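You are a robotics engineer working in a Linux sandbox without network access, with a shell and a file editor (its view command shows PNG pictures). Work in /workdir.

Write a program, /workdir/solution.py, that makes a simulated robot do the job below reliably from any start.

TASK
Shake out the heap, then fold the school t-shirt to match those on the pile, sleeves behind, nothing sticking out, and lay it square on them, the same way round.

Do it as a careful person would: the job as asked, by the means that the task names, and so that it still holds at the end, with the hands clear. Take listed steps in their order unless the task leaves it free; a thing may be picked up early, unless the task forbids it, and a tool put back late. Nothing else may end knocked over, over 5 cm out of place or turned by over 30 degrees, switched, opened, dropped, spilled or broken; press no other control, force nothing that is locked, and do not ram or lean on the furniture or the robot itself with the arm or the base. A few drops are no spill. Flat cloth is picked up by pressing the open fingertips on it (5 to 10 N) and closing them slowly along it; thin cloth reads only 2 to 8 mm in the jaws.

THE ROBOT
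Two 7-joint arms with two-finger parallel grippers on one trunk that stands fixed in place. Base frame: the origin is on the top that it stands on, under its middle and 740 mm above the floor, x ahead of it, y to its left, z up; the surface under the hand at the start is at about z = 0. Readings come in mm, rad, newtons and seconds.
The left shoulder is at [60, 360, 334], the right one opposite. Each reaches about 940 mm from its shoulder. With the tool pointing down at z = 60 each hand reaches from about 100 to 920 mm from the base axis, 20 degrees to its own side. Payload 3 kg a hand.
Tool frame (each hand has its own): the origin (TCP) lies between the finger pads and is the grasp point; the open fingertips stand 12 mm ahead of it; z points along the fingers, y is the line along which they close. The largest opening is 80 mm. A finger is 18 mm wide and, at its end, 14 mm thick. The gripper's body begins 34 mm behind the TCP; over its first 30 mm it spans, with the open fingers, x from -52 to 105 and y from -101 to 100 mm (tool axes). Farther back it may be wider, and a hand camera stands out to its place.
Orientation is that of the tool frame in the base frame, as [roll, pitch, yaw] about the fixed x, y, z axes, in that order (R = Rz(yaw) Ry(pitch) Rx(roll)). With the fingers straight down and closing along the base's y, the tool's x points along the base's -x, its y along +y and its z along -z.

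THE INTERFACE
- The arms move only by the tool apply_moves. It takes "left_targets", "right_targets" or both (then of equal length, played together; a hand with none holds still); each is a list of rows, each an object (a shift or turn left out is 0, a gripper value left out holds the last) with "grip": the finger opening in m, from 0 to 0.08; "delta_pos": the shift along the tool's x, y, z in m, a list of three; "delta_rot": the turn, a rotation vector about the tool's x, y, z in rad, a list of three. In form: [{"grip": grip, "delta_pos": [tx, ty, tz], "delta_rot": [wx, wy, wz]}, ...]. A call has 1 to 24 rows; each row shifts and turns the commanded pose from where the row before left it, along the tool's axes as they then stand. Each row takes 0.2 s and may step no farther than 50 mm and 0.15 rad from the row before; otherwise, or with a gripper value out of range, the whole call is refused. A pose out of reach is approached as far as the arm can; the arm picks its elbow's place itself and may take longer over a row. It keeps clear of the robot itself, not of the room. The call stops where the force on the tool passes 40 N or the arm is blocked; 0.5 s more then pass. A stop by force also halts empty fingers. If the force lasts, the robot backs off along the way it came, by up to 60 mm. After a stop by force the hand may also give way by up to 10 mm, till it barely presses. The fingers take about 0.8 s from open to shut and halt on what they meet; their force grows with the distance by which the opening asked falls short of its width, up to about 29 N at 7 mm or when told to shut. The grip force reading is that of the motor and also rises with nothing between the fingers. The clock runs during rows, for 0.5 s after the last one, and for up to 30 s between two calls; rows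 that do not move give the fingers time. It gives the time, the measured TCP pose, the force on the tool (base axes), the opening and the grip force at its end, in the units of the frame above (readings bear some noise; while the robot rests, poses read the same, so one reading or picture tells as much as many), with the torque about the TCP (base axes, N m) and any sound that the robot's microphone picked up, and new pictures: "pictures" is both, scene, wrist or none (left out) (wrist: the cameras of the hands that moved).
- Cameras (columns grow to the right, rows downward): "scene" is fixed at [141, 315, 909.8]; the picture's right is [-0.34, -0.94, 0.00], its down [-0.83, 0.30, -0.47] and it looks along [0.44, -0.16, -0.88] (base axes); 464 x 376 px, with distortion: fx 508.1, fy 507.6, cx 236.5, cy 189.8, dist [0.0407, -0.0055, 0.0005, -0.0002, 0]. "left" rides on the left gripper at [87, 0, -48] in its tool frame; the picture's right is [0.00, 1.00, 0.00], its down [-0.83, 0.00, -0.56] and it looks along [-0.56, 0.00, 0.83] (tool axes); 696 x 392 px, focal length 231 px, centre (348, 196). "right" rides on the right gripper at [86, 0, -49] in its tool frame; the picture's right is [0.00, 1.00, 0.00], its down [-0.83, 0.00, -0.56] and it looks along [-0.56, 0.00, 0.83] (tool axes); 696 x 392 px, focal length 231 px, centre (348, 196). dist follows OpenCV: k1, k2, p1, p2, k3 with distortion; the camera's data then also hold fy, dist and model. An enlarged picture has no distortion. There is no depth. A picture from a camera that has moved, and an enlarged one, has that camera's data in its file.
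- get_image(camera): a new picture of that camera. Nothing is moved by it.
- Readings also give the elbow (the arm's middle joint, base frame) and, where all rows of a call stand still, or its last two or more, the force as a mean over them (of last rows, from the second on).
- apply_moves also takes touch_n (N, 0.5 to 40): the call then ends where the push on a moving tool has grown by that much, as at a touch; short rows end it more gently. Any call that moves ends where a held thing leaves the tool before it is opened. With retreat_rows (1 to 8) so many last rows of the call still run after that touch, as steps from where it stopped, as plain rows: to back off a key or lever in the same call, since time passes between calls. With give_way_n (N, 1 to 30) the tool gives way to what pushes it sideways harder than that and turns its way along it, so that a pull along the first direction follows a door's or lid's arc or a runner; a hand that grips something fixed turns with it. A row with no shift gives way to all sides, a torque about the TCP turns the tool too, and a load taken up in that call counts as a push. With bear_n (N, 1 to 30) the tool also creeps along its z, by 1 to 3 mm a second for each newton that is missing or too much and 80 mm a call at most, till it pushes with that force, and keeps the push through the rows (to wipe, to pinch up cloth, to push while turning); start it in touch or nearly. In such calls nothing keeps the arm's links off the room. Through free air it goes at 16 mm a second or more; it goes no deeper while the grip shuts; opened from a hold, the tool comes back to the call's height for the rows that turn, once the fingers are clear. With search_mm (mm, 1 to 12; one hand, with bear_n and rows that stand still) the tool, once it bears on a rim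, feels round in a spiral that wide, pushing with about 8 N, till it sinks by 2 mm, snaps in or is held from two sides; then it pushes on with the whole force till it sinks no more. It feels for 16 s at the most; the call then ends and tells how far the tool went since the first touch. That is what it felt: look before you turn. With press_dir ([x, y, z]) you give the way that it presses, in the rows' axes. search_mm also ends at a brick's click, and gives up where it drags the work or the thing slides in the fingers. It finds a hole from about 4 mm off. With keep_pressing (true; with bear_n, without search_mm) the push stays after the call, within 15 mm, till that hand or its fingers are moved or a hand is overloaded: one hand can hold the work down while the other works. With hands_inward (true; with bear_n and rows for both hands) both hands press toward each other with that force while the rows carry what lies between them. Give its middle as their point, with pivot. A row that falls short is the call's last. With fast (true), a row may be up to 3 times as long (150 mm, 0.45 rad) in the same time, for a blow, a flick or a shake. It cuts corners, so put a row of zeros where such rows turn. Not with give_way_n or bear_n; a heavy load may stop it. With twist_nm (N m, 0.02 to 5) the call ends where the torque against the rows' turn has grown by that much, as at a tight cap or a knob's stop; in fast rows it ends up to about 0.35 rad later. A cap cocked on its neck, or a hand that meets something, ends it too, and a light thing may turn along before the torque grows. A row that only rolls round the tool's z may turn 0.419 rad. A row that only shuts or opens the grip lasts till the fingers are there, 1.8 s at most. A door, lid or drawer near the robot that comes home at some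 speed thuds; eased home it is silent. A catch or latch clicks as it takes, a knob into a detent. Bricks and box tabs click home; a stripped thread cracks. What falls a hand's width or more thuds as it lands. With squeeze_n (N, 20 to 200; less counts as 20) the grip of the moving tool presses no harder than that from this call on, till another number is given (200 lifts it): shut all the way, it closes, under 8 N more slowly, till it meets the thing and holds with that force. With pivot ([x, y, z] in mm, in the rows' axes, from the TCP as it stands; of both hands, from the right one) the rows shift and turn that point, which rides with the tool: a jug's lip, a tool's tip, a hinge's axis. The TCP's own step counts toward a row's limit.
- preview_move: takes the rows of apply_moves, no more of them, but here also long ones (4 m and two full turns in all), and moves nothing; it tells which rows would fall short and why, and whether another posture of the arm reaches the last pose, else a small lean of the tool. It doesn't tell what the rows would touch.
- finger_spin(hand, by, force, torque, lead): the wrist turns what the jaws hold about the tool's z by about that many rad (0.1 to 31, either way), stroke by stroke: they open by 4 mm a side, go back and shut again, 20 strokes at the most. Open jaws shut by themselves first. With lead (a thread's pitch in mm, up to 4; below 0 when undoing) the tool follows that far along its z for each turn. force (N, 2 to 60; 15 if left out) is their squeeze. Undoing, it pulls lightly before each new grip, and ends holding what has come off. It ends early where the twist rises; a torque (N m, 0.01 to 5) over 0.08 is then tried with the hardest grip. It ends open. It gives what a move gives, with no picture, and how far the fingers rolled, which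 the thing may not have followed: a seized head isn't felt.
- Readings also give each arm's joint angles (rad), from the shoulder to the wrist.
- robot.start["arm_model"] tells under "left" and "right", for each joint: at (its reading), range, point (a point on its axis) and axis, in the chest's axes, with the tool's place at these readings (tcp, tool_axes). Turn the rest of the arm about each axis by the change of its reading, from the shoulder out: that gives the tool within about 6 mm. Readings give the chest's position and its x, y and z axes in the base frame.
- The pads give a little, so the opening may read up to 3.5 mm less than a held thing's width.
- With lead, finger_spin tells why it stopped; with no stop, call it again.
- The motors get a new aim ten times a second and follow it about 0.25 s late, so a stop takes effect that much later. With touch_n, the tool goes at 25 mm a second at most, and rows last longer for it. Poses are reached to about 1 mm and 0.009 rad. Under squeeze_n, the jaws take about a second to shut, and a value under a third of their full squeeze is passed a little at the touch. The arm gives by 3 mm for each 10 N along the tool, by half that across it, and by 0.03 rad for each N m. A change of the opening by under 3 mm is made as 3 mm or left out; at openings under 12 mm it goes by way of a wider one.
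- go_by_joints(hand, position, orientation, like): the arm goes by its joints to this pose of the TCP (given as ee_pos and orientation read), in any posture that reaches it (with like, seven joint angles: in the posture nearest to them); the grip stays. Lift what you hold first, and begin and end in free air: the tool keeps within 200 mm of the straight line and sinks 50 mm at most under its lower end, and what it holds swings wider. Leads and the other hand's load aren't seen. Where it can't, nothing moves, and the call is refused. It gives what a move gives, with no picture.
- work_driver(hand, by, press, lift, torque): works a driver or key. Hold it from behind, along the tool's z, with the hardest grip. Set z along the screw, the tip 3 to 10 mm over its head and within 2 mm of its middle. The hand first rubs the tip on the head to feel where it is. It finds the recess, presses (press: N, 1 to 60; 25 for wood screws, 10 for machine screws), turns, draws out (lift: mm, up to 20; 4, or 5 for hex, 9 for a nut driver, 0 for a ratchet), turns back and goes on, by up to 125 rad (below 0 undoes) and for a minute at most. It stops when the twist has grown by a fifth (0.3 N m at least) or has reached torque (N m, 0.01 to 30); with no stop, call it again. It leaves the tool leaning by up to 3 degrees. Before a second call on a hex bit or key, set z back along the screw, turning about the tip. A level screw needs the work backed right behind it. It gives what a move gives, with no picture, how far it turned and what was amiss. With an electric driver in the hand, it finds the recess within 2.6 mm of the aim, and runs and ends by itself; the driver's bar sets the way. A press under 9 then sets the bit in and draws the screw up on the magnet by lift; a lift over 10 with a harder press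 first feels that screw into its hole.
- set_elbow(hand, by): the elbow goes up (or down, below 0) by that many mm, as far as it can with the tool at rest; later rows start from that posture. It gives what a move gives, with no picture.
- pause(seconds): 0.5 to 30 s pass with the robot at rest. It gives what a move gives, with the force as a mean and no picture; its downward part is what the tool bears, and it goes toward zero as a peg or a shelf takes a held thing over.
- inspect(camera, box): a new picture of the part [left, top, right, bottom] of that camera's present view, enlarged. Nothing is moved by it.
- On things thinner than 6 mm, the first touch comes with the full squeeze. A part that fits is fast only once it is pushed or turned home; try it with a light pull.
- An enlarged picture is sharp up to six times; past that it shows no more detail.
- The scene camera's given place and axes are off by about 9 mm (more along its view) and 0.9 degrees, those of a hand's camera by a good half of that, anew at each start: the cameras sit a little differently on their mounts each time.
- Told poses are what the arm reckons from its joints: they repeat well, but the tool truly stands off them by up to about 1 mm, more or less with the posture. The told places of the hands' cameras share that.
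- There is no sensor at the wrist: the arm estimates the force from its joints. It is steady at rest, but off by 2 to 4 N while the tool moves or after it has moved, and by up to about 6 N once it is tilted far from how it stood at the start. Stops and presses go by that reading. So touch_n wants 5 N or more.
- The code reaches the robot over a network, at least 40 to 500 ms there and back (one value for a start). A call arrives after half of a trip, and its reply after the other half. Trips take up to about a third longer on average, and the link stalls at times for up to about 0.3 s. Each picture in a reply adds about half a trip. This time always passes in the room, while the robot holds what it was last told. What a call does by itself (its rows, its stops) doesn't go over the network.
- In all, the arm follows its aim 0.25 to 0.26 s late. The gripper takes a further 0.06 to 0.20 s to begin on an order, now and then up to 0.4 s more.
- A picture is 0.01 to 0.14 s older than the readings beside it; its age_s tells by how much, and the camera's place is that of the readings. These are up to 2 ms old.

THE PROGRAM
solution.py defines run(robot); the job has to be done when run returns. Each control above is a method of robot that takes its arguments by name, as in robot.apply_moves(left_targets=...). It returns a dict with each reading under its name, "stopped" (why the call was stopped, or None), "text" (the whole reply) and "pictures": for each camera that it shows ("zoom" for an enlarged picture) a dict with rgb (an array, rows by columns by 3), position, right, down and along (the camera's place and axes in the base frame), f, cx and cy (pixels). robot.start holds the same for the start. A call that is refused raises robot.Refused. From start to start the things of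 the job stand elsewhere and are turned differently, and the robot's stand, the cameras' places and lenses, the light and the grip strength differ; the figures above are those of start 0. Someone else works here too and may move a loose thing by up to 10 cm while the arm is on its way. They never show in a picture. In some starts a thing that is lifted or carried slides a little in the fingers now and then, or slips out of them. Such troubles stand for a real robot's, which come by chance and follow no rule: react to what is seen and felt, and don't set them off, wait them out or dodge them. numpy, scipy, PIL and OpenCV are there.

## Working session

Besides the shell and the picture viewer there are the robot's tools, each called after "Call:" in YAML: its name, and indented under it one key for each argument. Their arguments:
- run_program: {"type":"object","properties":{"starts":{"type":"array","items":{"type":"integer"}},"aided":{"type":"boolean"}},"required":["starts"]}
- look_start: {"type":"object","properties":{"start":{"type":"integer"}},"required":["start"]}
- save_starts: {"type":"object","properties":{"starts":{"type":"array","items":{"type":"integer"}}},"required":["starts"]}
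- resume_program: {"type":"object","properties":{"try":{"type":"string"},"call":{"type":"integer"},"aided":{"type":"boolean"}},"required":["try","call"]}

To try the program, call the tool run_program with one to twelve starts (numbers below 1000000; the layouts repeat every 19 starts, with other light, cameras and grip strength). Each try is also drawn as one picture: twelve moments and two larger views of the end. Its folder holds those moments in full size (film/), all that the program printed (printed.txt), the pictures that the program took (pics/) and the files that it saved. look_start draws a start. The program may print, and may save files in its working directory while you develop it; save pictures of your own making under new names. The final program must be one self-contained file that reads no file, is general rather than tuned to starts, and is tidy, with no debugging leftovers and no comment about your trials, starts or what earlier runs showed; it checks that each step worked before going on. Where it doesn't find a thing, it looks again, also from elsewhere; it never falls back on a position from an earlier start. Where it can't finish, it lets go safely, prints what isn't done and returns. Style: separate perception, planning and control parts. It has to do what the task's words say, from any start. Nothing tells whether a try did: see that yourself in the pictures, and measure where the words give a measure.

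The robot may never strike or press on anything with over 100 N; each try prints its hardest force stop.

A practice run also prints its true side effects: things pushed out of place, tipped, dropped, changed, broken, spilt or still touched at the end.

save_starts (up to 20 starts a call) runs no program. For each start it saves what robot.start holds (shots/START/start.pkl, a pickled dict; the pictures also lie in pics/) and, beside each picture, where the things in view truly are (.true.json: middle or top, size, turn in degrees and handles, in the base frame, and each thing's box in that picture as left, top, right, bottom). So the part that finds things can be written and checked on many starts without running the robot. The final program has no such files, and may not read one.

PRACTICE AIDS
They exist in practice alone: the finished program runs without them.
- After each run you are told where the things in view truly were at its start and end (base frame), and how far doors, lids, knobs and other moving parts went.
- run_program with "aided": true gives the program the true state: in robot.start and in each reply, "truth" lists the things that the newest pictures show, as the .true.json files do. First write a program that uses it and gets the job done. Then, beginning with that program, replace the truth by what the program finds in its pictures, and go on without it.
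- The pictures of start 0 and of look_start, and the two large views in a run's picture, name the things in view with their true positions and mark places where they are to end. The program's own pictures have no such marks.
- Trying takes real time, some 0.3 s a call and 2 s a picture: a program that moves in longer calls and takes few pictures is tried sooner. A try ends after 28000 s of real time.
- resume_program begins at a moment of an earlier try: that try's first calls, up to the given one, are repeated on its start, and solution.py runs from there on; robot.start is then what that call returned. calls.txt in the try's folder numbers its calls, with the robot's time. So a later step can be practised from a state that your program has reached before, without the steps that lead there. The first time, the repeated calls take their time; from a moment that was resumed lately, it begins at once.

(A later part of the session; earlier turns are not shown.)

View /workdir/tmp/m_right.png

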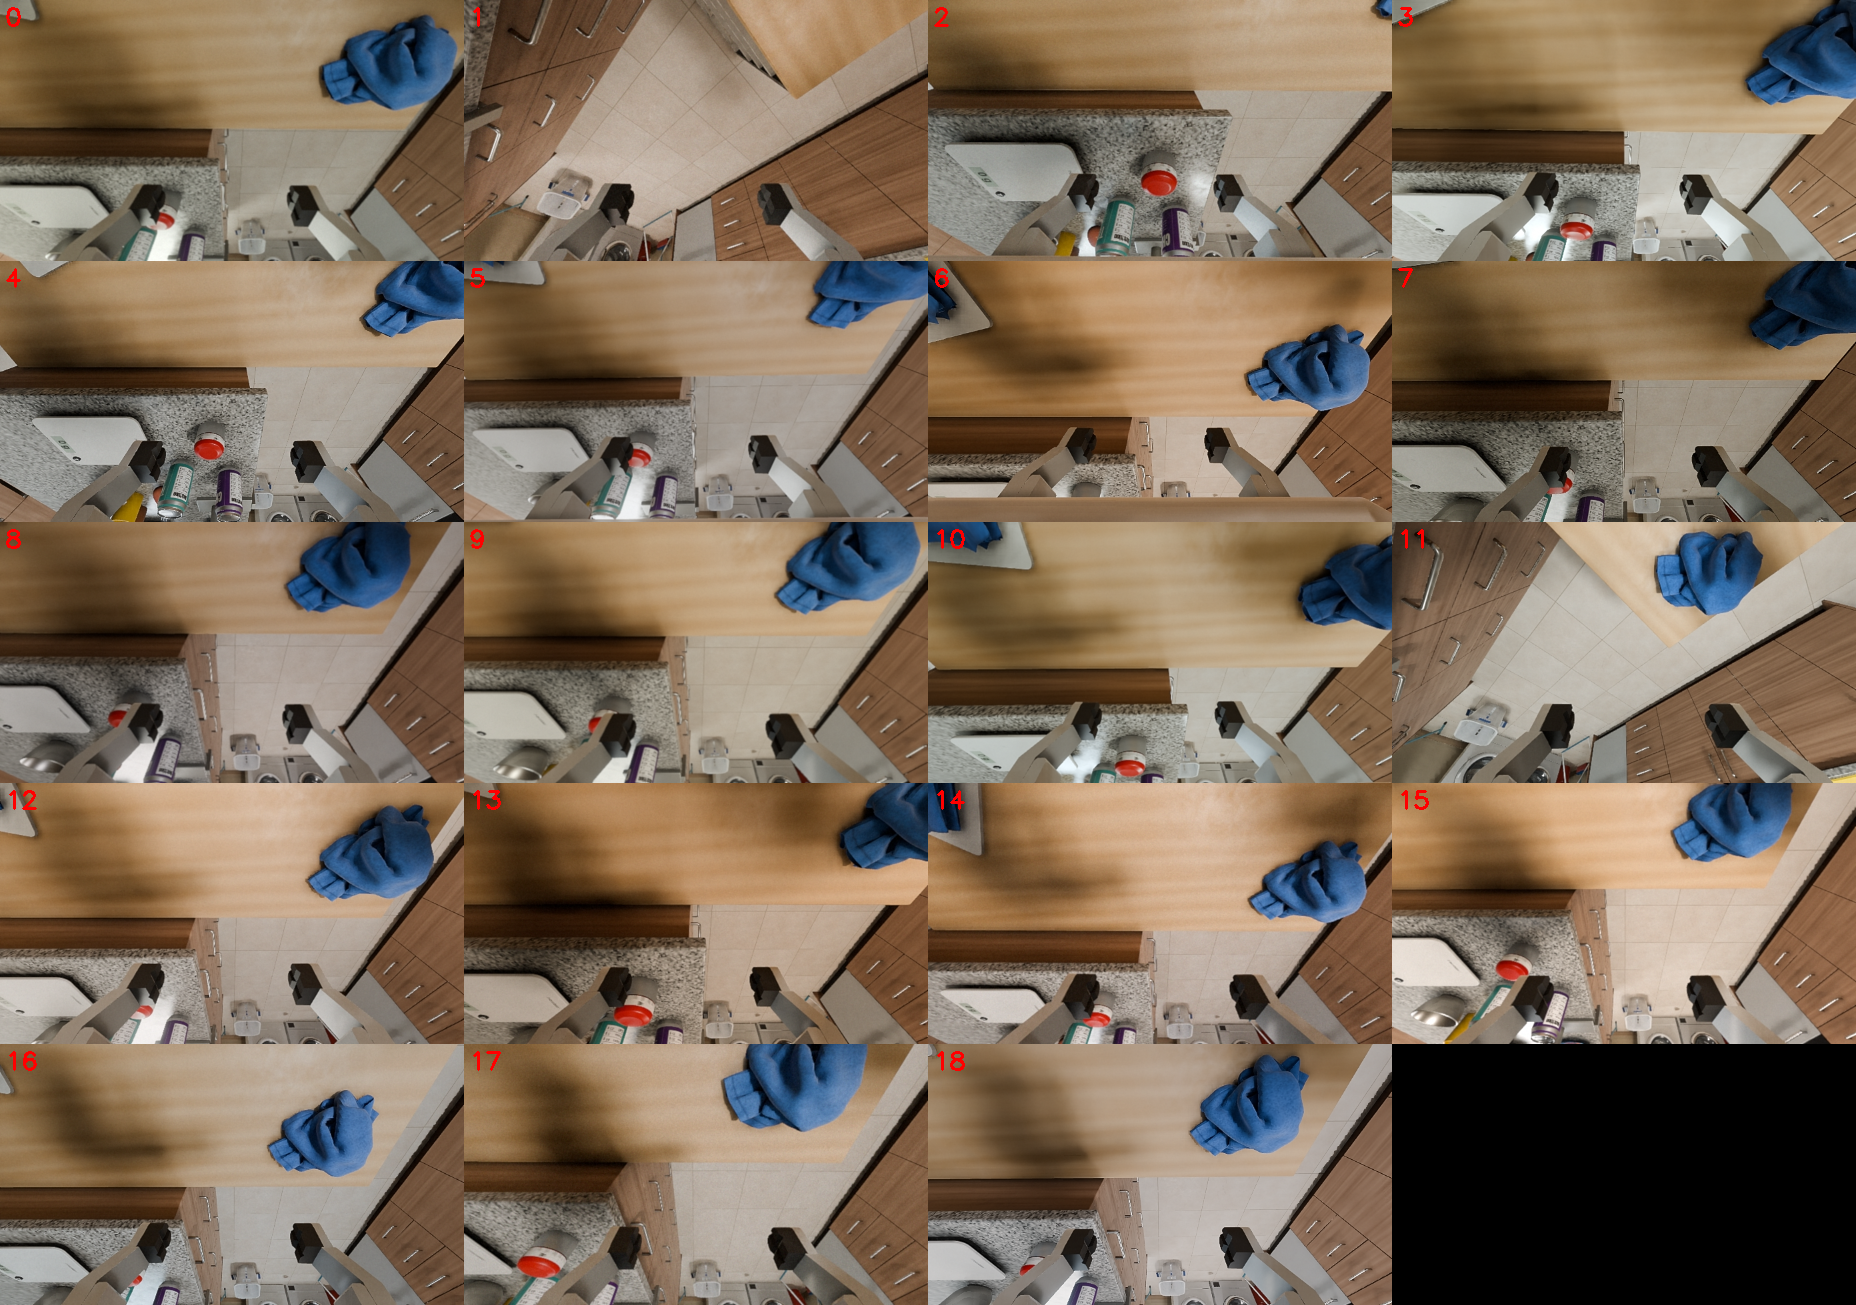

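View /workdir/tmp/m_left.png

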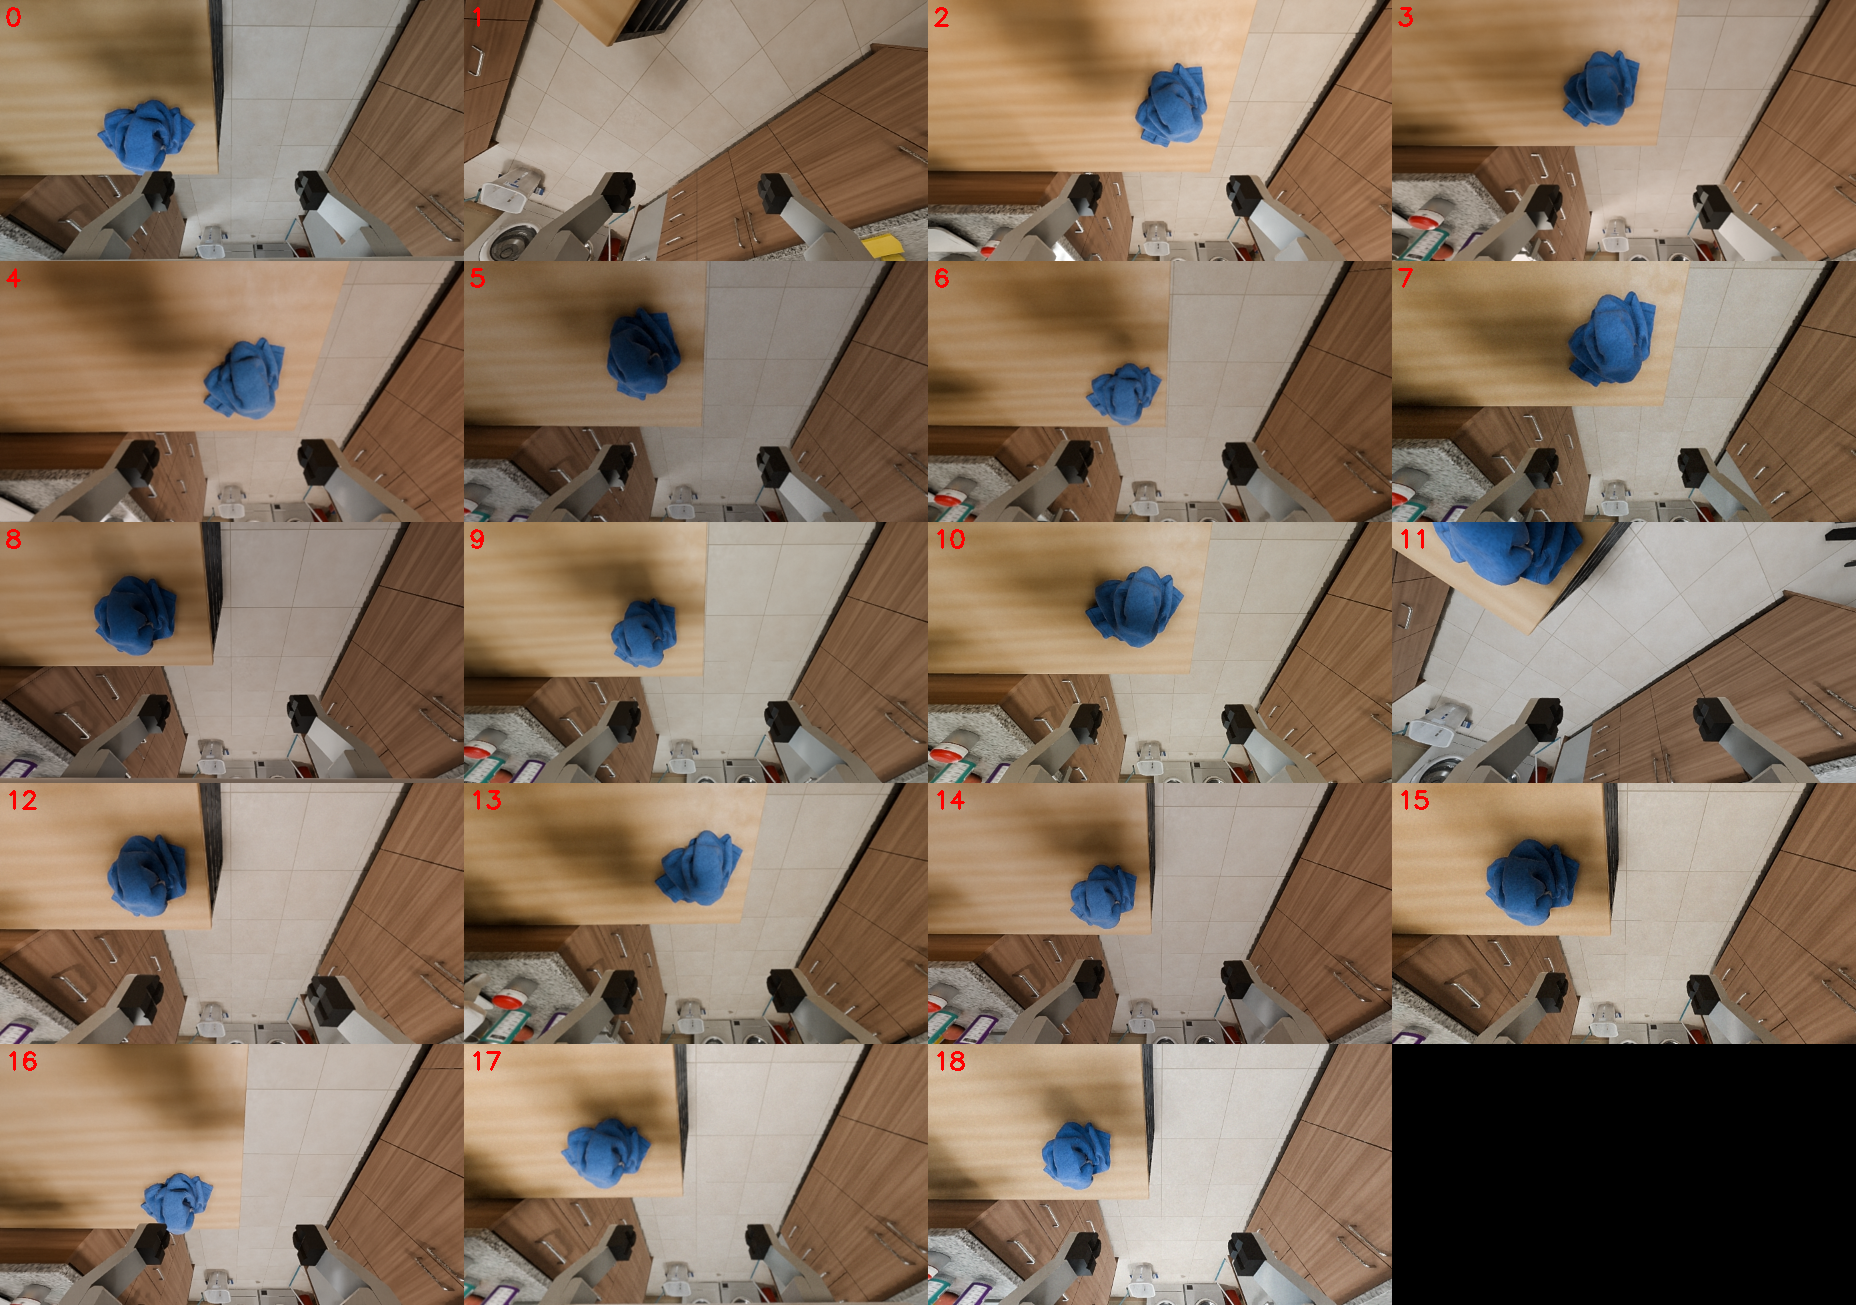

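```bash
cd /workdir; cat > solution.py <<'EOF'
import numpy as np, pickle, time
from scipy.spatial.transform import Rotation as Rot

def pose(r, h):
    return np.array(r[h+'_ee_pos'],float), Rot.from_euler('xyz', r[h+'_orientation']).as_matrix()

def down(yaw=0.0, pitch=0.0):
    return Rot.from_euler('z',yaw).as_matrix() @ np.diag([-1.,1,-1]) @ Rot.from_euler('y',pitch).as_matrix()

def rows(p0,R0,p1,R1,n):
    out=[]
    w=Rot.from_matrix(R0.T@R1).as_rotvec()/n
    R=R0
    for i in range(n):
        out.append({'delta_pos':list(R.T@(p1-p0)/n/1000),'delta_rot':list(w)})
        R=R@Rot.from_rotvec(w).as_matrix()
    return out

def run(robot):
    r=robot.start
    print(r.get('truth'))
    def go(L,Rr,pics='both'):
        nonlocal r
        a=pose(r,'left'); b=pose(r,'right')
        n=1
        for (p0,R0),(p1,R1) in ((a,L),(b,Rr)):
            n=max(n,int(np.linalg.norm(np.array(p1)-p0)/45)+1,int(Rot.from_matrix(R0.T@R1).magnitude()/0.14)+1)
        t=time.time()
        r=robot.apply_moves(left_targets=rows(*a,np.array(L[0],float),L[1],n),right_targets=rows(*b,np.array(Rr[0],float),Rr[1],n),pictures=pics)
        print(r['text']); print(r.get('truth')); print(time.time()-t)
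    go(([400,250,550],down(0,0.6)),([400,-250,550],down(0,0.6)))
    go(([400,250,650],down(0,-0.6)),([400,-250,650],down(0,-0.6)))
    go(([400,250,450],down(0,0.6)),([350,-350,250],down(0,0.6)))
    z=robot.inspect(camera='right',box=[200,100,500,300])
    print(z['text'], {k:(v if k!='rgb' else v.shape) for k,v in z['pictures']['zoom'].items()})
    z=robot.inspect(camera='right',box=[0,0,696,392])
    print(z['text'], {k:(v if k!='rgb' else v.shape) for k,v in z['pictures']['zoom'].items()})
    z=robot.inspect(camera='scene',box=[0,0,464,376])
    print(z['text'], {k:(v if k!='rgb' else v.shape) for k,v in z['pictures']['zoom'].items()})
EOF
```

```text
(no output)
```

Call:
run_program:
  starts: [0]
  aided: true

```text
start 0: the program ran to its end; ended at 11 s after 6 calls; force stops 0; side effects: none; picture: runs/003_start0/film.png
truly, at the start (base frame, mm): blue school t-shirt middle [548.0, 330.0, 32.0], its own corners (two of the hem, then the upper outer ends) [[473.0, 358.0, 1.0], [543.0, 336.0, 1.0], [553.0, 220.0, 1.0], [528.0, 423.0, 1.0]], the middle of its top edge [615.0, 276.0, 5.0], 21% lying open; dial middle [800.0, -140.0, 208.0], turned to 0.0 degrees (shut 0.0, open 355.0); kitchen timer middle [800.0, -140.0, 177.0], turned 0.0 degrees; empty can middle [970.0, -100.0, 219.0], turned 0.0 degrees
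truly, at the end (base frame, mm): blue school t-shirt middle [548.0, 330.0, 32.0], its own corners (two of the hem, then the upper outer ends) [[473.0, 358.0, 1.0], [543.0, 336.0, 1.0], [553.0, 220.0, 1.0], [528.0, 423.0, 1.0]], the middle of its top edge [615.0, 276.0, 5.0], 21% lying open; folded school t-shirt middle [316.0, -461.0, 39.0], turned -98.0 degrees; folded school t-shirt middle [315.0, -463.0, 18.0], turned -101.0 degrees; laundry board middle [314.0, -458.0, 4.0], turned -100.0 degrees
truly, parts that move: dial turns from 0 (shut) to 355 (open) degrees: 0 at the start, 0 to 0 on the way, 0 at the end
.0]
left_orientation: [-3.14, -0.599, -3.14]
left_wrist_force: [2.1, 0.5, 0.4]
left_wrist_torque: [-0.04, 0.0, 0.09]
left_grip_width: 80.0
left_gripper_force: 0.0
left_joint angles: [-0.316, -0.278, 0.475, 1.998, 0.204, 1.986, 0.133]
left_elbow: [57.0, 318.8, 657.8]
right_ee_pos: [352.7, -350.6, 249.4]
right_orientation: [-3.141, -0.6, 3.138]
right_wrist_force: [-1.2, -0.9, -0.2]
right_wrist_torque: [0.11, 0.0, 0.06]
right_grip_width: 80.0
right_gripper_force: 0.1
right_joint angles: [0.309, -0.286, -0.281, 2.564, -0.042, 1.452, 0.082]
right_elbow: [55.1, -386.1, 659.9]
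left joints allow a turn about the tool's z of: [3.84, -3.491]
right joints allow a turn about the tool's z of: [2.094, -4.712]
chest position: [-0.1, 0.1, 333.9]
chest axes: [[1.0, 0.0, 0.0], [0.0, 1.0, 0.0], [0.0, 0.0, 1.0]]
[{'name': 'blue school t-shirt', 'centre': [548.0, 330.0, 32.0], 'corners': [[544.0, 203.0, 8.0], [621.0, 250.0, 2.0], [522.0, 450.0, 3.0], [476.0, 417.0, 4.0]], 'top_z': 111.0, 'own_corners': [[473.0, 358.0, 1.0], [543.0, 336.0, 1.0], [553.0, 220.0, 1.0], [528.0, 423.0, 1.0]], 'lies_open': 0.21, 'neck': [615.0, 276.0, 5.0]}, {'name': 'folded school t-shirt', 'centre': [316.0, -461.0, 39.0], 'size': [189.0, 229.0, 21.0], 'yaw': -98.0, 'tilt': 0, 'foot_top_z': [29.0, 50.0]}, {'name': 'folded school t-shirt', 'centre': [315.0, -463.0, 18.0], 'size': [189.0, 229.0, 21.0], 'yaw': -101.0, 'tilt': 0, 'foot_top_z': [6.0, 30.0]}, {'name': 'laundry board', 'centre': [314.0, -458.0, 4.0], 'size': [230.0, 270.0, 8.0], 'yaw': -100.0, 'tilt': 0, 'foot_top_z': [0.0, 8.0]}]
5.745839357376099
1.96 times; it has an f, cx and cy of its own {'position': array([ 308.2, -350.1,  336.9]), 'right': array([2.2e-03, 1.0e+00, 1.0e-04]), 'down': array([ 1.0e+00, -2.2e-03, -3.0e-04]), 'along': array([-3.e-04,  1.e-04, -1.e+00]), 'f': 452.4, 'cx': 344.1, 'cy': 188.2, 'age_s': 0.115, 'rgb': (392, 696, 3)}
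1.00 times; it has an f, cx and cy of its own {'position': array([ 308.2, -350.1,  337. ]), 'right': array([2.3e-03, 1.0e+00, 1.0e-04]), 'down': array([ 1.0e+00, -2.3e-03, -3.0e-04]), 'along': array([-3.e-04,  1.e-04, -1.e+00]), 'f': 230.8, 'cx': 348.0, 'cy': 196.0, 'age_s': 0.11, 'rgb': (392, 696, 3)}
1.01 times; it has an f, cx and cy of its own {'position': array([141. , 315. , 909.8]), 'right': array([-0.3394, -0.9406,  0.    ]), 'down': array([-0.8319,  0.3002, -0.4667]), 'along': array([ 0.439 , -0.1584, -0.8844]), 'f': 512.2, 'cx': 236.3, 'cy': 191.9, 'age_s': 0.121, 'rgb': (380, 464, 3)}
```

View /workdir/runs/003_start0/film.png

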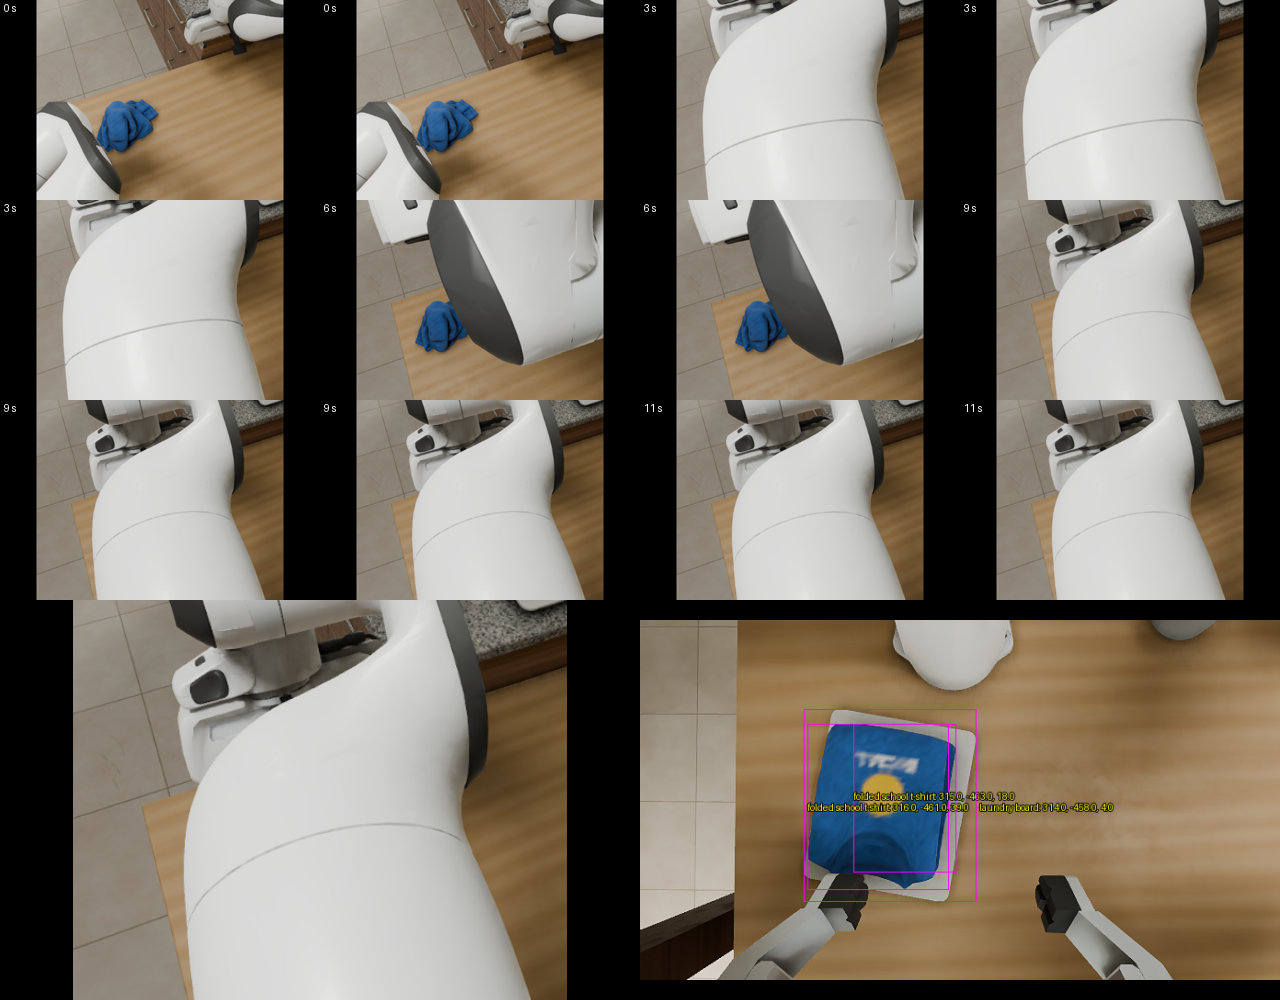

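```bash
cd /workdir; ls -R runs/003_start0; cat runs/003_start0/calls.txt | cut -c1-300; grep -v "^\[" runs/003_start0/printed.txt | head -50
```

```text
runs/003_start0:
calls.txt
film
film.png
pics
printed.txt
solution.py

runs/003_start0/film:
00_0s.png
01_0s.png
02_3s.png
03_3s.png
04_3s.png
05_6s.png
06_6s.png
07_9s.png
08_9s.png
09_9s.png
10_11s.png
11_11s.png

runs/003_start0/pics:
000_left.json
000_left.png
000_right.json
000_right.png
000_scene.json
000_scene.png
001_left.json
001_left.png
001_right.json
001_right.png
001_scene.json
001_scene.png
002_left.json
002_left.png
002_right.json
002_right.png
002_scene.json
002_scene.png
003_left.json
003_left.png
003_right.json
003_right.png
003_scene.json
003_scene.png
004_zoom.json
004_zoom.png
005_zoom.json
005_zoom.png
006_zoom.json
006_zoom.png
1 2.5 s apply_moves
2 5.8 s apply_moves
3 9.2 s apply_moves
4 10.0 s inspect
5 10.6 s inspect
6 11.1 s inspect
time: 2.5
left_ee_pos: [400.1, 250.2, 549.7]
left_orientation: [3.135, -0.595, -3.136]
left_wrist_force: [1.4, 1.8, -2.2]
left_wrist_torque: [-0.17, 0.18, 0.17]
left_grip_width: 80.0
left_gripper_force: 0.0
left_joint angles: [-0.307, -0.223, 0.452, 1.696, 0.194, 2.236, 0.182]
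left_elbow: [73.1, 326.2, 658.9]
right_ee_pos: [400.4, -250.4, 550.5]
right_orientation: [3.135, -0.595, -3.138]
right_wrist_force: [0.5, -0.7, -0.5]
right_wrist_torque: [-0.02, 0.12, 0.02]
right_grip_width: 80.0
right_gripper_force: 0.1
right_joint angles: [0.335, -0.201, -0.103, 1.702, 0.148, 2.215, 0.293]
right_elbow: [79.0, -362.1, 659.9]
left joints allow a turn about the tool's z of: [3.84, -4.538]
right joints allow a turn about the tool's z of: [1.745, -4.014]
chest position: [-0.0, 0.1, 333.9]
chest axes: [[1.0, -0.0001, -0.0001], [0.0001, 1.0, 0.0], [0.0001, 0.0, 1.0]]
3.960815191268921
time: 5.8
left_ee_pos: [400.6, 250.9, 650.5]
left_orientation: [-3.136, 0.592, -3.141]
left_wrist_force: [-0.4, 1.5, -0.4]
left_wrist_torque: [-0.05, 0.03, -0.17]
left_grip_width: 80.0
left_gripper_force: 0.0
left_joint angles: [-0.291, -0.935, 0.337, 2.168, 0.288, 1.278, -0.002]
left_elbow: [-131.8, 274.1, 583.8]
right_ee_pos: [399.9, -248.8, 649.5]
right_orientation: [-3.136, 0.59, -3.14]
right_wrist_force: [-1.2, 0.4, 2.4]
right_wrist_torque: [-0.02, -0.06, -0.07]
right_grip_width: 80.0
right_gripper_force: 0.0
right_joint angles: [0.33, -0.838, 0.054, 2.173, -0.18, 1.257, 0.384]
right_elbow: [-111.9, -414.1, 607.0]
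left joints allow a turn about the tool's z of: [4.538, -2.618]
right joints allow a turn about the tool's z of: [2.618, -4.712]
chest position: [-0.0, 0.1, 333.9]
chest axes: [[1.0, 0.0, 0.0], [0.0, 1.0, 0.0], [0.0, 0.0, 1.0]]
5.39089035987854
time: 9.2
left_ee_pos: [400.1, 249.2, 450.0]
left_orientation: [-3.14, -0.599, -3.14]
left_wrist_force: [2.1, 0.5, 0.4]
left_wrist_torque: [-0.04, 0.0, 0.09]
left_grip_width: 80.0
```

```bash
cd /workdir; python3 -c "
import cv2,numpy as np
p='runs/003_start0/pics/'
f=['001_left','001_right','002_left','002_right','003_left','003_right','004_zoom','005_zoom']
ims=[cv2.imread(p+i+'.png') for i in f]
cv2.imwrite('tmp/m.png',np.vstack([np.hstack(ims[i*2:i*2+2]) for i in range(4)]))
"
```

```text
(no output)
```

View /workdir/tmp/m.png

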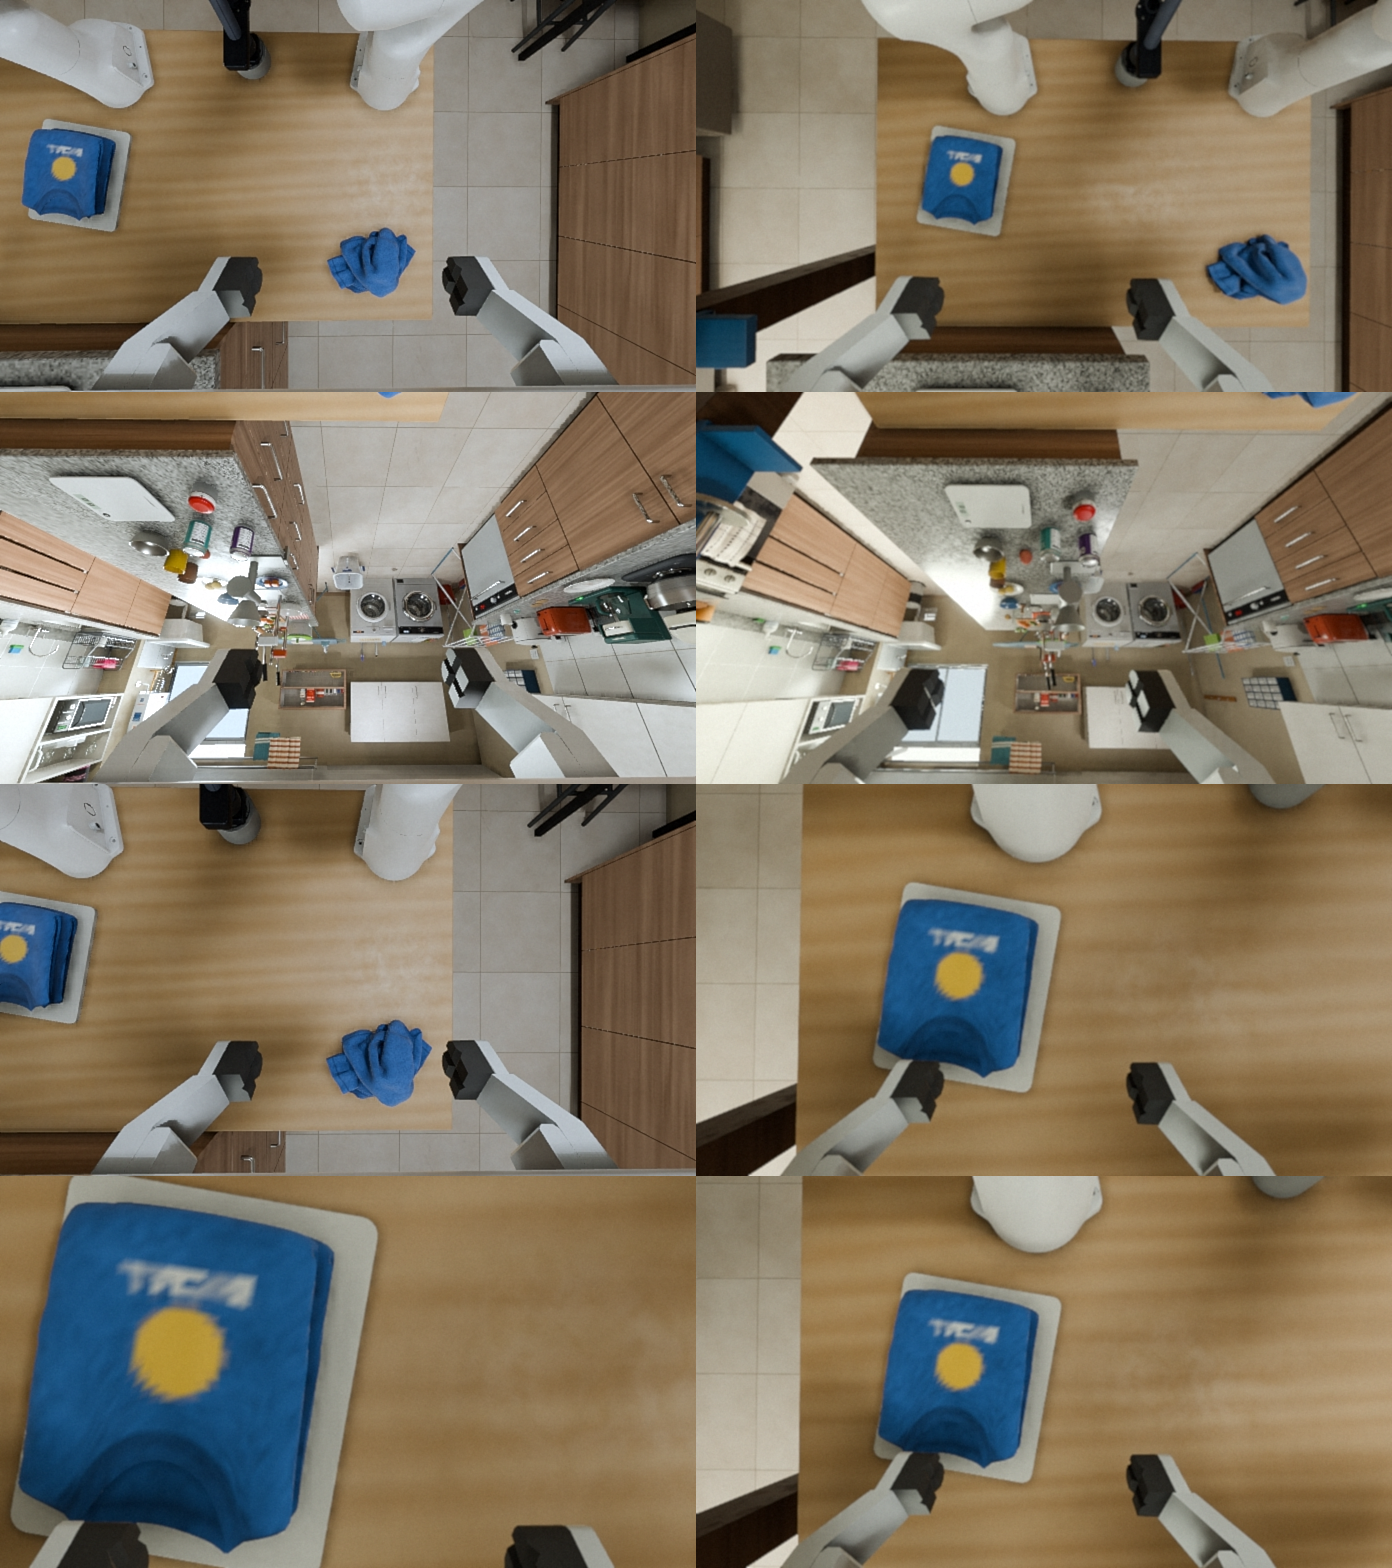

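```bash
cd /workdir; python3 - <<'EOF'
s=open('solution.py').read()
i=s.index("    go(([400,250,550]")
s=s[:i]+"""    go(([400,250,550],down(0,0.6)),([400,-250,550],down(0,0.6)),'wrist')
"""
s=s.replace("print(r['text']); ","").replace("    print(r.get('truth'))\n    def","    def")
open('solution.py','w').write(s)
EOF
```

```text
(no output)
```

Call:
run_program:
  starts: [1,2,3,5,8,10,11,13,17]
  aided: true

```text
start 1: the program ran to its end; ended at 2 s after 1 calls; force stops 0; side effects: none; picture: runs/004_start1/film.png
truly, at the start (base frame, mm): blue school t-shirt middle [237.0, -86.0, 32.0], its own corners (two of the hem, then the upper outer ends) [[205.0, -13.0, 1.0], [238.0, -78.0, 1.0], [163.0, -167.0, 1.0], [290.0, -7.0, 1.0]], the middle of its top edge [246.0, -172.0, 5.0], 21% lying open
truly, at the end (base frame, mm): blue school t-shirt middle [237.0, -86.0, 32.0], its own corners (two of the hem, then the upper outer ends) [[205.0, -13.0, 1.0], [238.0, -78.0, 1.0], [163.0, -167.0, 1.0], [290.0, -7.0, 1.0]], the middle of its top edge [246.0, -172.0, 5.0], 21% lying open
[{'name': 'blue school t-shirt', 'centre': [237.0, -86.0, 32.0], 'corners': [[145.0, -173.0, 8.0], [232.0, -194.0, 2.0], [305.0, 16.0, 3.0], [249.0, 27.0, 4.0]], 'top_z': 111.0, 'own_corners': [[205.0, -13.0, 1.0], [238.0, -78.0, 1.0], [163.0, -167.0, 1.0], [290.0, -7.0, 1.0]], 'lies_open': 0.21, 'neck': [246.0, -172.0, 5.0]}]
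5.236432313919067

start 2: the program ran to its end; ended at 3 s after 1 calls; force stops 0; side effects: none; picture: runs/004_start2/film.png
truly, at the start (base frame, mm): blue school t-shirt middle [411.0, 501.0, 32.0], its own corners (two of the hem, then the upper outer ends) [[340.0, 465.0, 1.0], [403.0, 501.0, 1.0], [496.0, 430.0, 1.0], [330.0, 549.0, 1.0]], the middle of its top edge [497.0, 514.0, 5.0], 20% lying open; dial middle [750.0, 10.0, 208.0], turned to 0.0 degrees (shut 0.0, open 355.0); kitchen timer middle [750.0, 10.0, 177.0], turned 0.0 degrees; empty can middle [920.0, 50.0, 219.0], turned 0.0 degrees; kitchen scale middle [780.0, -250.0, 169.0], turned 0.0 degrees; kitchen scale tare button middle [835.0, -336.0, 179.0], slid to -0.0 (shut 0.0, open 2.0); gadget drawer middle [910.0, -95.0, -4.0], slid to 0.0 (shut 0.0, open 390.0)
truly, at the end (base frame, mm): blue school t-shirt middle [411.0, 501.0, 32.0], its own corners (two of the hem, then the upper outer ends) [[340.0, 465.0, 1.0], [403.0, 501.0, 1.0], [496.0, 430.0, 1.0], [330.0, 549.0, 1.0]], the middle of its top edge [497.0, 514.0, 5.0], 20% lying open
truly, parts that move: dial turns from 0 (shut) to 355 (open) degrees: 0 at the start, 0 to 0 on the way, 0 at the end; kitchen scale tare button slides from 0 (shut) to 2 (open) mm: -0 at the start, -0 to -0 on the way, -0 at the end; gadget drawer slides from 0 (shut) to 390 (open) mm: 0 at the start, 0 to 0 on the way, 0 at the end
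[{'name': 'blue school t-shirt', 'centre': [411.0, 501.0, 32.0], 'corners': [[502.0, 412.0, 8.0], [519.0, 501.0, 2.0], [306.0, 563.0, 4.0], [298.0, 507.0, 4.0]], 'top_z': 111.0, 'own_corners': [[340.0, 465.0, 1.0], [403.0, 501.0, 1.0], [496.0, 430.0, 1.0], [330.0, 549.0, 1.0]], 'lies_open': 0.2, 'neck': [497.0, 514.0, 5.0]}]
4.817325115203857

start 3: the program ran to its end; ended at 3 s after 1 calls; force stops 0; side effects: none; picture: runs/004_start3/film.png
truly, at the start (base frame, mm): blue school t-shirt middle [470.0, 476.0, 32.0], its own corners (two of the hem, then the upper outer ends) [[391.0, 471.0, 1.0], [463.0, 480.0, 1.0], [521.0, 379.0, 1.0], [414.0, 552.0, 1.0]], the middle of its top edge [554.0, 455.0, 5.0], 21% lying open; dial middle [750.0, 10.0, 208.0], turned to 0.0 degrees (shut 0.0, open 355.0); kitchen timer middle [750.0, 10.0, 177.0], turned 0.0 degrees; empty can middle [920.0, 50.0, 219.0], turned 0.0 degrees
truly, at the end (base frame, mm): blue school t-shirt middle [470.0, 476.0, 32.0], its own corners (two of the hem, then the upper outer ends) [[391.0, 471.0, 1.0], [463.0, 480.0, 1.0], [521.0, 379.0, 1.0], [414.0, 552.0, 1.0]], the middle of its top edge [554.0, 455.0, 5.0], 21% lying open
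truly, parts that move: dial turns from 0 (shut) to 355 (open) degrees: 0 at the start, 0 to 0 on the way, 0 at the end
[{'name': 'blue school t-shirt', 'centre': [470.0, 476.0, 32.0], 'corners': [[520.0, 359.0, 8.0], [570.0, 434.0, 2.0], [397.0, 575.0, 4.0], [368.0, 526.0, 4.0]], 'top_z': 111.0, 'own_corners': [[391.0, 471.0, 1.0], [463.0, 480.0, 1.0], [521.0, 379.0, 1.0], [414.0, 552.0, 1.0]], 'lies_open': 0.21, 'neck': [554.0, 455.0, 5.0]}]
5.168270587921143

start 5: the program ran to its end; ended at 3 s after 1 calls; force stops 0; side effects: none; picture: runs/004_start5/film.png
truly, at the start (base frame, mm): blue school t-shirt middle [471.0, 402.0, 32.0], its own corners (two of the hem, then the upper outer ends) [[399.0, 368.0, 1.0], [463.0, 402.0, 1.0], [553.0, 328.0, 1.0], [391.0, 453.0, 1.0]], the middle of its top edge [557.0, 412.0, 5.0], 20% lying open; dial middle [800.0, -90.0, 208.0], turned to 0.0 degrees (shut 0.0, open 355.0); kitchen timer middle [800.0, -90.0, 177.0], turned 0.0 degrees; empty can middle [970.0, -50.0, 219.0], turned 0.0 degrees
truly, at the end (base frame, mm): blue school t-shirt middle [471.0, 402.0, 32.0], its own corners (two of the hem, then the upper outer ends) [[399.0, 368.0, 1.0], [463.0, 402.0, 1.0], [553.0, 328.0, 1.0], [391.0, 453.0, 1.0]], the middle of its top edge [557.0, 412.0, 5.0], 20% lying open
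truly, parts that move: dial turns from 0 (shut) to 355 (open) degrees: 0 at the start, 0 to 0 on the way, 0 at the end
[{'name': 'blue school t-shirt', 'centre': [471.0, 402.0, 32.0], 'corners': [[558.0, 310.0, 8.0], [579.0, 397.0, 2.0], [368.0, 468.0, 4.0], [358.0, 412.0, 4.0]], 'top_z': 111.0, 'own_corners': [[399.0, 368.0, 1.0], [463.0, 402.0, 1.0], [553.0, 328.0, 1.0], [391.0, 453.0, 1.0]], 'lies_open': 0.2, 'neck': [557.0, 412.0, 5.0]}]
3.8744821548461914

start 8: the program ran to its end; ended at 3 s after 1 calls; force stops 0; side effects: none; picture: runs/004_start8/film.png
truly, at the start (base frame, mm): blue school t-shirt middle [502.0, 271.0, 32.0], its own corners (two of the hem, then the upper outer ends) [[423.0, 277.0, 1.0], [496.0, 275.0, 1.0], [538.0, 166.0, 1.0], [459.0, 354.0, 1.0]], the middle of its top edge [582.0, 237.0, 5.0], 21% lying open; dial middle [750.0, -190.0, 208.0], turned to 0.0 degrees (shut 0.0, open 355.0); kitchen timer middle [750.0, -190.0, 177.0], turned 0.0 degrees; empty can middle [920.0, -150.0, 219.0], turned 0.0 degrees
truly, at the end (base frame, mm): blue school t-shirt middle [502.0, 271.0, 32.0], its own corners (two of the hem, then the upper outer ends) [[423.0, 277.0, 1.0], [496.0, 275.0, 1.0], [538.0, 166.0, 1.0], [459.0, 354.0, 1.0]], the middle of its top edge [582.0, 237.0, 5.0], 21% lying open
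truly, parts that move: dial turns from 0 (shut) to 355 (open) degrees: 0 at the start, 0 to 0 on the way, 0 at the end
[{'name': 'blue school t-shirt', 'centre': [502.0, 271.0, 32.0], 'corners': [[533.0, 147.0, 8.0], [594.0, 213.0, 2.0], [446.0, 379.0, 3.0], [410.0, 335.0, 4.0]], 'top_z': 111.0, 'own_corners': [[423.0, 277.0, 1.0], [496.0, 275.0, 1.0], [538.0, 166.0, 1.0], [459.0, 354.0, 1.0]], 'lies_open': 0.21, 'neck': [582.0, 237.0, 5.0]}]
5.076771974563599

start 10: the program ran to its end; ended at 3 s after 1 calls; force stops 0; side effects: none; picture: runs/004_start10/film.png
truly, at the start (base frame, mm): blue school t-shirt middle [490.0, 439.0, 32.0], its own corners (two of the hem, then the upper outer ends) [[414.0, 462.0, 1.0], [485.0, 444.0, 1.0], [502.0, 329.0, 1.0], [465.0, 530.0, 1.0]], the middle of its top edge [561.0, 388.0, 5.0], 21% lying open; dial middle [800.0, -40.0, 208.0], turned to 0.0 degrees (shut 0.0, open 355.0); kitchen timer middle [800.0, -40.0, 177.0], turned 0.0 degrees
truly, at the end (base frame, mm): blue school t-shirt middle [490.0, 439.0, 32.0], its own corners (two of the hem, then the upper outer ends) [[414.0, 462.0, 1.0], [485.0, 444.0, 1.0], [502.0, 329.0, 1.0], [465.0, 530.0, 1.0]], the middle of its top edge [561.0, 388.0, 5.0], 21% lying open
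truly, parts that move: dial turns from 0 (shut) to 355 (open) degrees: 0 at the start, 0 to 0 on the way, 0 at the end
[{'name': 'blue school t-shirt', 'centre': [490.0, 439.0, 32.0], 'corners': [[494.0, 311.0, 8.0], [568.0, 363.0, 2.0], [458.0, 556.0, 3.0], [413.0, 521.0, 4.0]], 'top_z': 111.0, 'own_corners': [[414.0, 462.0, 1.0], [485.0, 444.0, 1.0], [502.0, 329.0, 1.0], [465.0, 530.0, 1.0]], 'lies_open': 0.21, 'neck': [561.0, 388.0, 5.0]}]
4.80040431022644

start 11: the program ran to its end; ended at 2 s after 1 calls; force stops 0; side effects: none; picture: runs/004_start11/film.png
truly, at the start (base frame, mm): blue school t-shirt middle [510.0, 38.0, 32.0], its own corners (two of the hem, then the upper outer ends) [[446.0, 85.0, 1.0], [507.0, 45.0, 1.0], [486.0, -70.0, 1.0], [517.0, 132.0, 1.0]], the middle of its top edge [561.0, -33.0, 5.0], 21% lying open
truly, at the end (base frame, mm): blue school t-shirt middle [510.0, 38.0, 32.0], its own corners (two of the hem, then the upper outer ends) [[446.0, 85.0, 1.0], [507.0, 45.0, 1.0], [486.0, -70.0, 1.0], [517.0, 132.0, 1.0]], the middle of its top edge [561.0, -33.0, 5.0], 21% lying open; dial middle [325.0, -523.0, 208.0], turned to 0.0 degrees (shut 0.0, open 355.0)
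truly, parts that move: dial turns from 0 (shut) to 355 (open) degrees: 0 at the start, 0 to 0 on the way, 0 at the end
[{'name': 'blue school t-shirt', 'centre': [510.0, 38.0, 32.0], 'corners': [[472.0, -84.0, 8.0], [559.0, -59.0, 2.0], [519.0, 160.0, 3.0], [465.0, 141.0, 4.0]], 'top_z': 111.0, 'own_corners': [[446.0, 85.0, 1.0], [507.0, 45.0, 1.0], [486.0, -70.0, 1.0], [517.0, 132.0, 1.0]], 'lies_open': 0.21, 'neck': [561.0, -33.0, 5.0]}, {'name': 'dial', 'centre': [325.0, -523.0, 208.0], 'moves': 'turns', 'axis': [0.0, 0.0, -1.0], 'pivot': [325.0, -523.0, 199.0], 'now': 0.0, 'shut_open': [0.0, 355.0]}]
4.539194107055664

start 13: the program ran to its end; ended at 3 s after 1 calls; force stops 0; side effects: none; picture: runs/004_start13/film.png
truly, at the start (base frame, mm): blue school t-shirt middle [479.0, 456.0, 32.0], its own corners (two of the hem, then the upper outer ends) [[400.0, 466.0, 1.0], [473.0, 461.0, 1.0], [510.0, 351.0, 1.0], [438.0, 542.0, 1.0]], the middle of its top edge [557.0, 419.0, 5.0], 20% lying open; dial middle [750.0, -40.0, 208.0], turned to 0.0 degrees (shut 0.0, open 355.0); kitchen timer middle [750.0, -40.0, 177.0], turned 0.0 degrees; empty can middle [920.0, 0.0, 219.0], turned 0.0 degrees; kitchen scale middle [780.0, -300.0, 169.0], turned 0.0 degrees
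truly, at the end (base frame, mm): blue school t-shirt middle [479.0, 456.0, 32.0], its own corners (two of the hem, then the upper outer ends) [[400.0, 466.0, 1.0], [473.0, 461.0, 1.0], [510.0, 351.0, 1.0], [438.0, 542.0, 1.0]], the middle of its top edge [557.0, 419.0, 5.0], 20% lying open
truly, parts that move: dial turns from 0 (shut) to 355 (open) degrees: 0 at the start, 0 to 0 on the way, 0 at the end
[{'name': 'blue school t-shirt', 'centre': [479.0, 456.0, 32.0], 'corners': [[505.0, 332.0, 8.0], [569.0, 396.0, 2.0], [426.0, 567.0, 3.0], [389.0, 524.0, 4.0]], 'top_z': 111.0, 'own_corners': [[400.0, 466.0, 1.0], [473.0, 461.0, 1.0], [510.0, 351.0, 1.0], [438.0, 542.0, 1.0]], 'lies_open': 0.2, 'neck': [557.0, 419.0, 5.0]}]
5.326048851013184

start 17: the program ran to its end; ended at 3 s after 1 calls; force stops 0; side effects: none; picture: runs/004_start17/film.png
truly, at the start (base frame, mm): blue school t-shirt middle [490.0, 254.0, 32.0], its own corners (two of the hem, then the upper outer ends) [[416.0, 283.0, 1.0], [485.0, 260.0, 1.0], [493.0, 144.0, 1.0], [472.0, 347.0, 1.0]], the middle of its top edge [556.0, 198.0, 5.0], 20% lying open; dial middle [750.0, -190.0, 208.0], turned to 0.0 degrees (shut 0.0, open 355.0); kitchen timer middle [750.0, -190.0, 177.0], turned 0.0 degrees; empty can middle [920.0, -150.0, 219.0], turned 0.0 degrees
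truly, at the end (base frame, mm): blue school t-shirt middle [490.0, 254.0, 32.0], its own corners (two of the hem, then the upper outer ends) [[416.0, 283.0, 1.0], [485.0, 260.0, 1.0], [493.0, 144.0, 1.0], [472.0, 347.0, 1.0]], the middle of its top edge [556.0, 198.0, 5.0], 20% lying open
truly, parts that move: dial turns from 0 (shut) to 355 (open) degrees: 0 at the start, 0 to 0 on the way, 0 at the end
[{'name': 'blue school t-shirt', 'centre': [490.0, 254.0, 32.0], 'corners': [[483.0, 127.0, 8.0], [561.0, 173.0, 2.0], [467.0, 374.0, 3.0], [419.0, 343.0, 4.0]], 'top_z': 111.0, 'own_corners': [[416.0, 283.0, 1.0], [485.0, 260.0, 1.0], [493.0, 144.0, 1.0], [472.0, 347.0, 1.0]], 'lies_open': 0.2, 'neck': [556.0, 198.0, 5.0]}]
4.566020488739014
```

```bash
cd /workdir; ls runs
```

```text
002_start1
003_start0
004_start1
004_start10
004_start11
004_start13
004_start17
004_start2
004_start3
004_start5
004_start8
```

```bash
cd /workdir; python3 -c "
import cv2,numpy as np
rows=[]
for s in [1,11,2,3,5,8,10,13,17]:
    p=f'runs/004_start{s}/pics/'
    ims=[cv2.resize(cv2.imread(p+i+'.png'),(464,261)) for i in ['001_right','001_left']]
    cv2.putText(ims[0],str(s),(5,25),0,0.8,(0,0,255),2)
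    rows.append(np.hstack(ims))
rows.append(rows[0]*0)
cv2.imwrite('tmp/m.png',np.vstack([np.hstack(rows[i*2:i*2+2]) for i in range(5)]))
"
```

```text
(no output)
```

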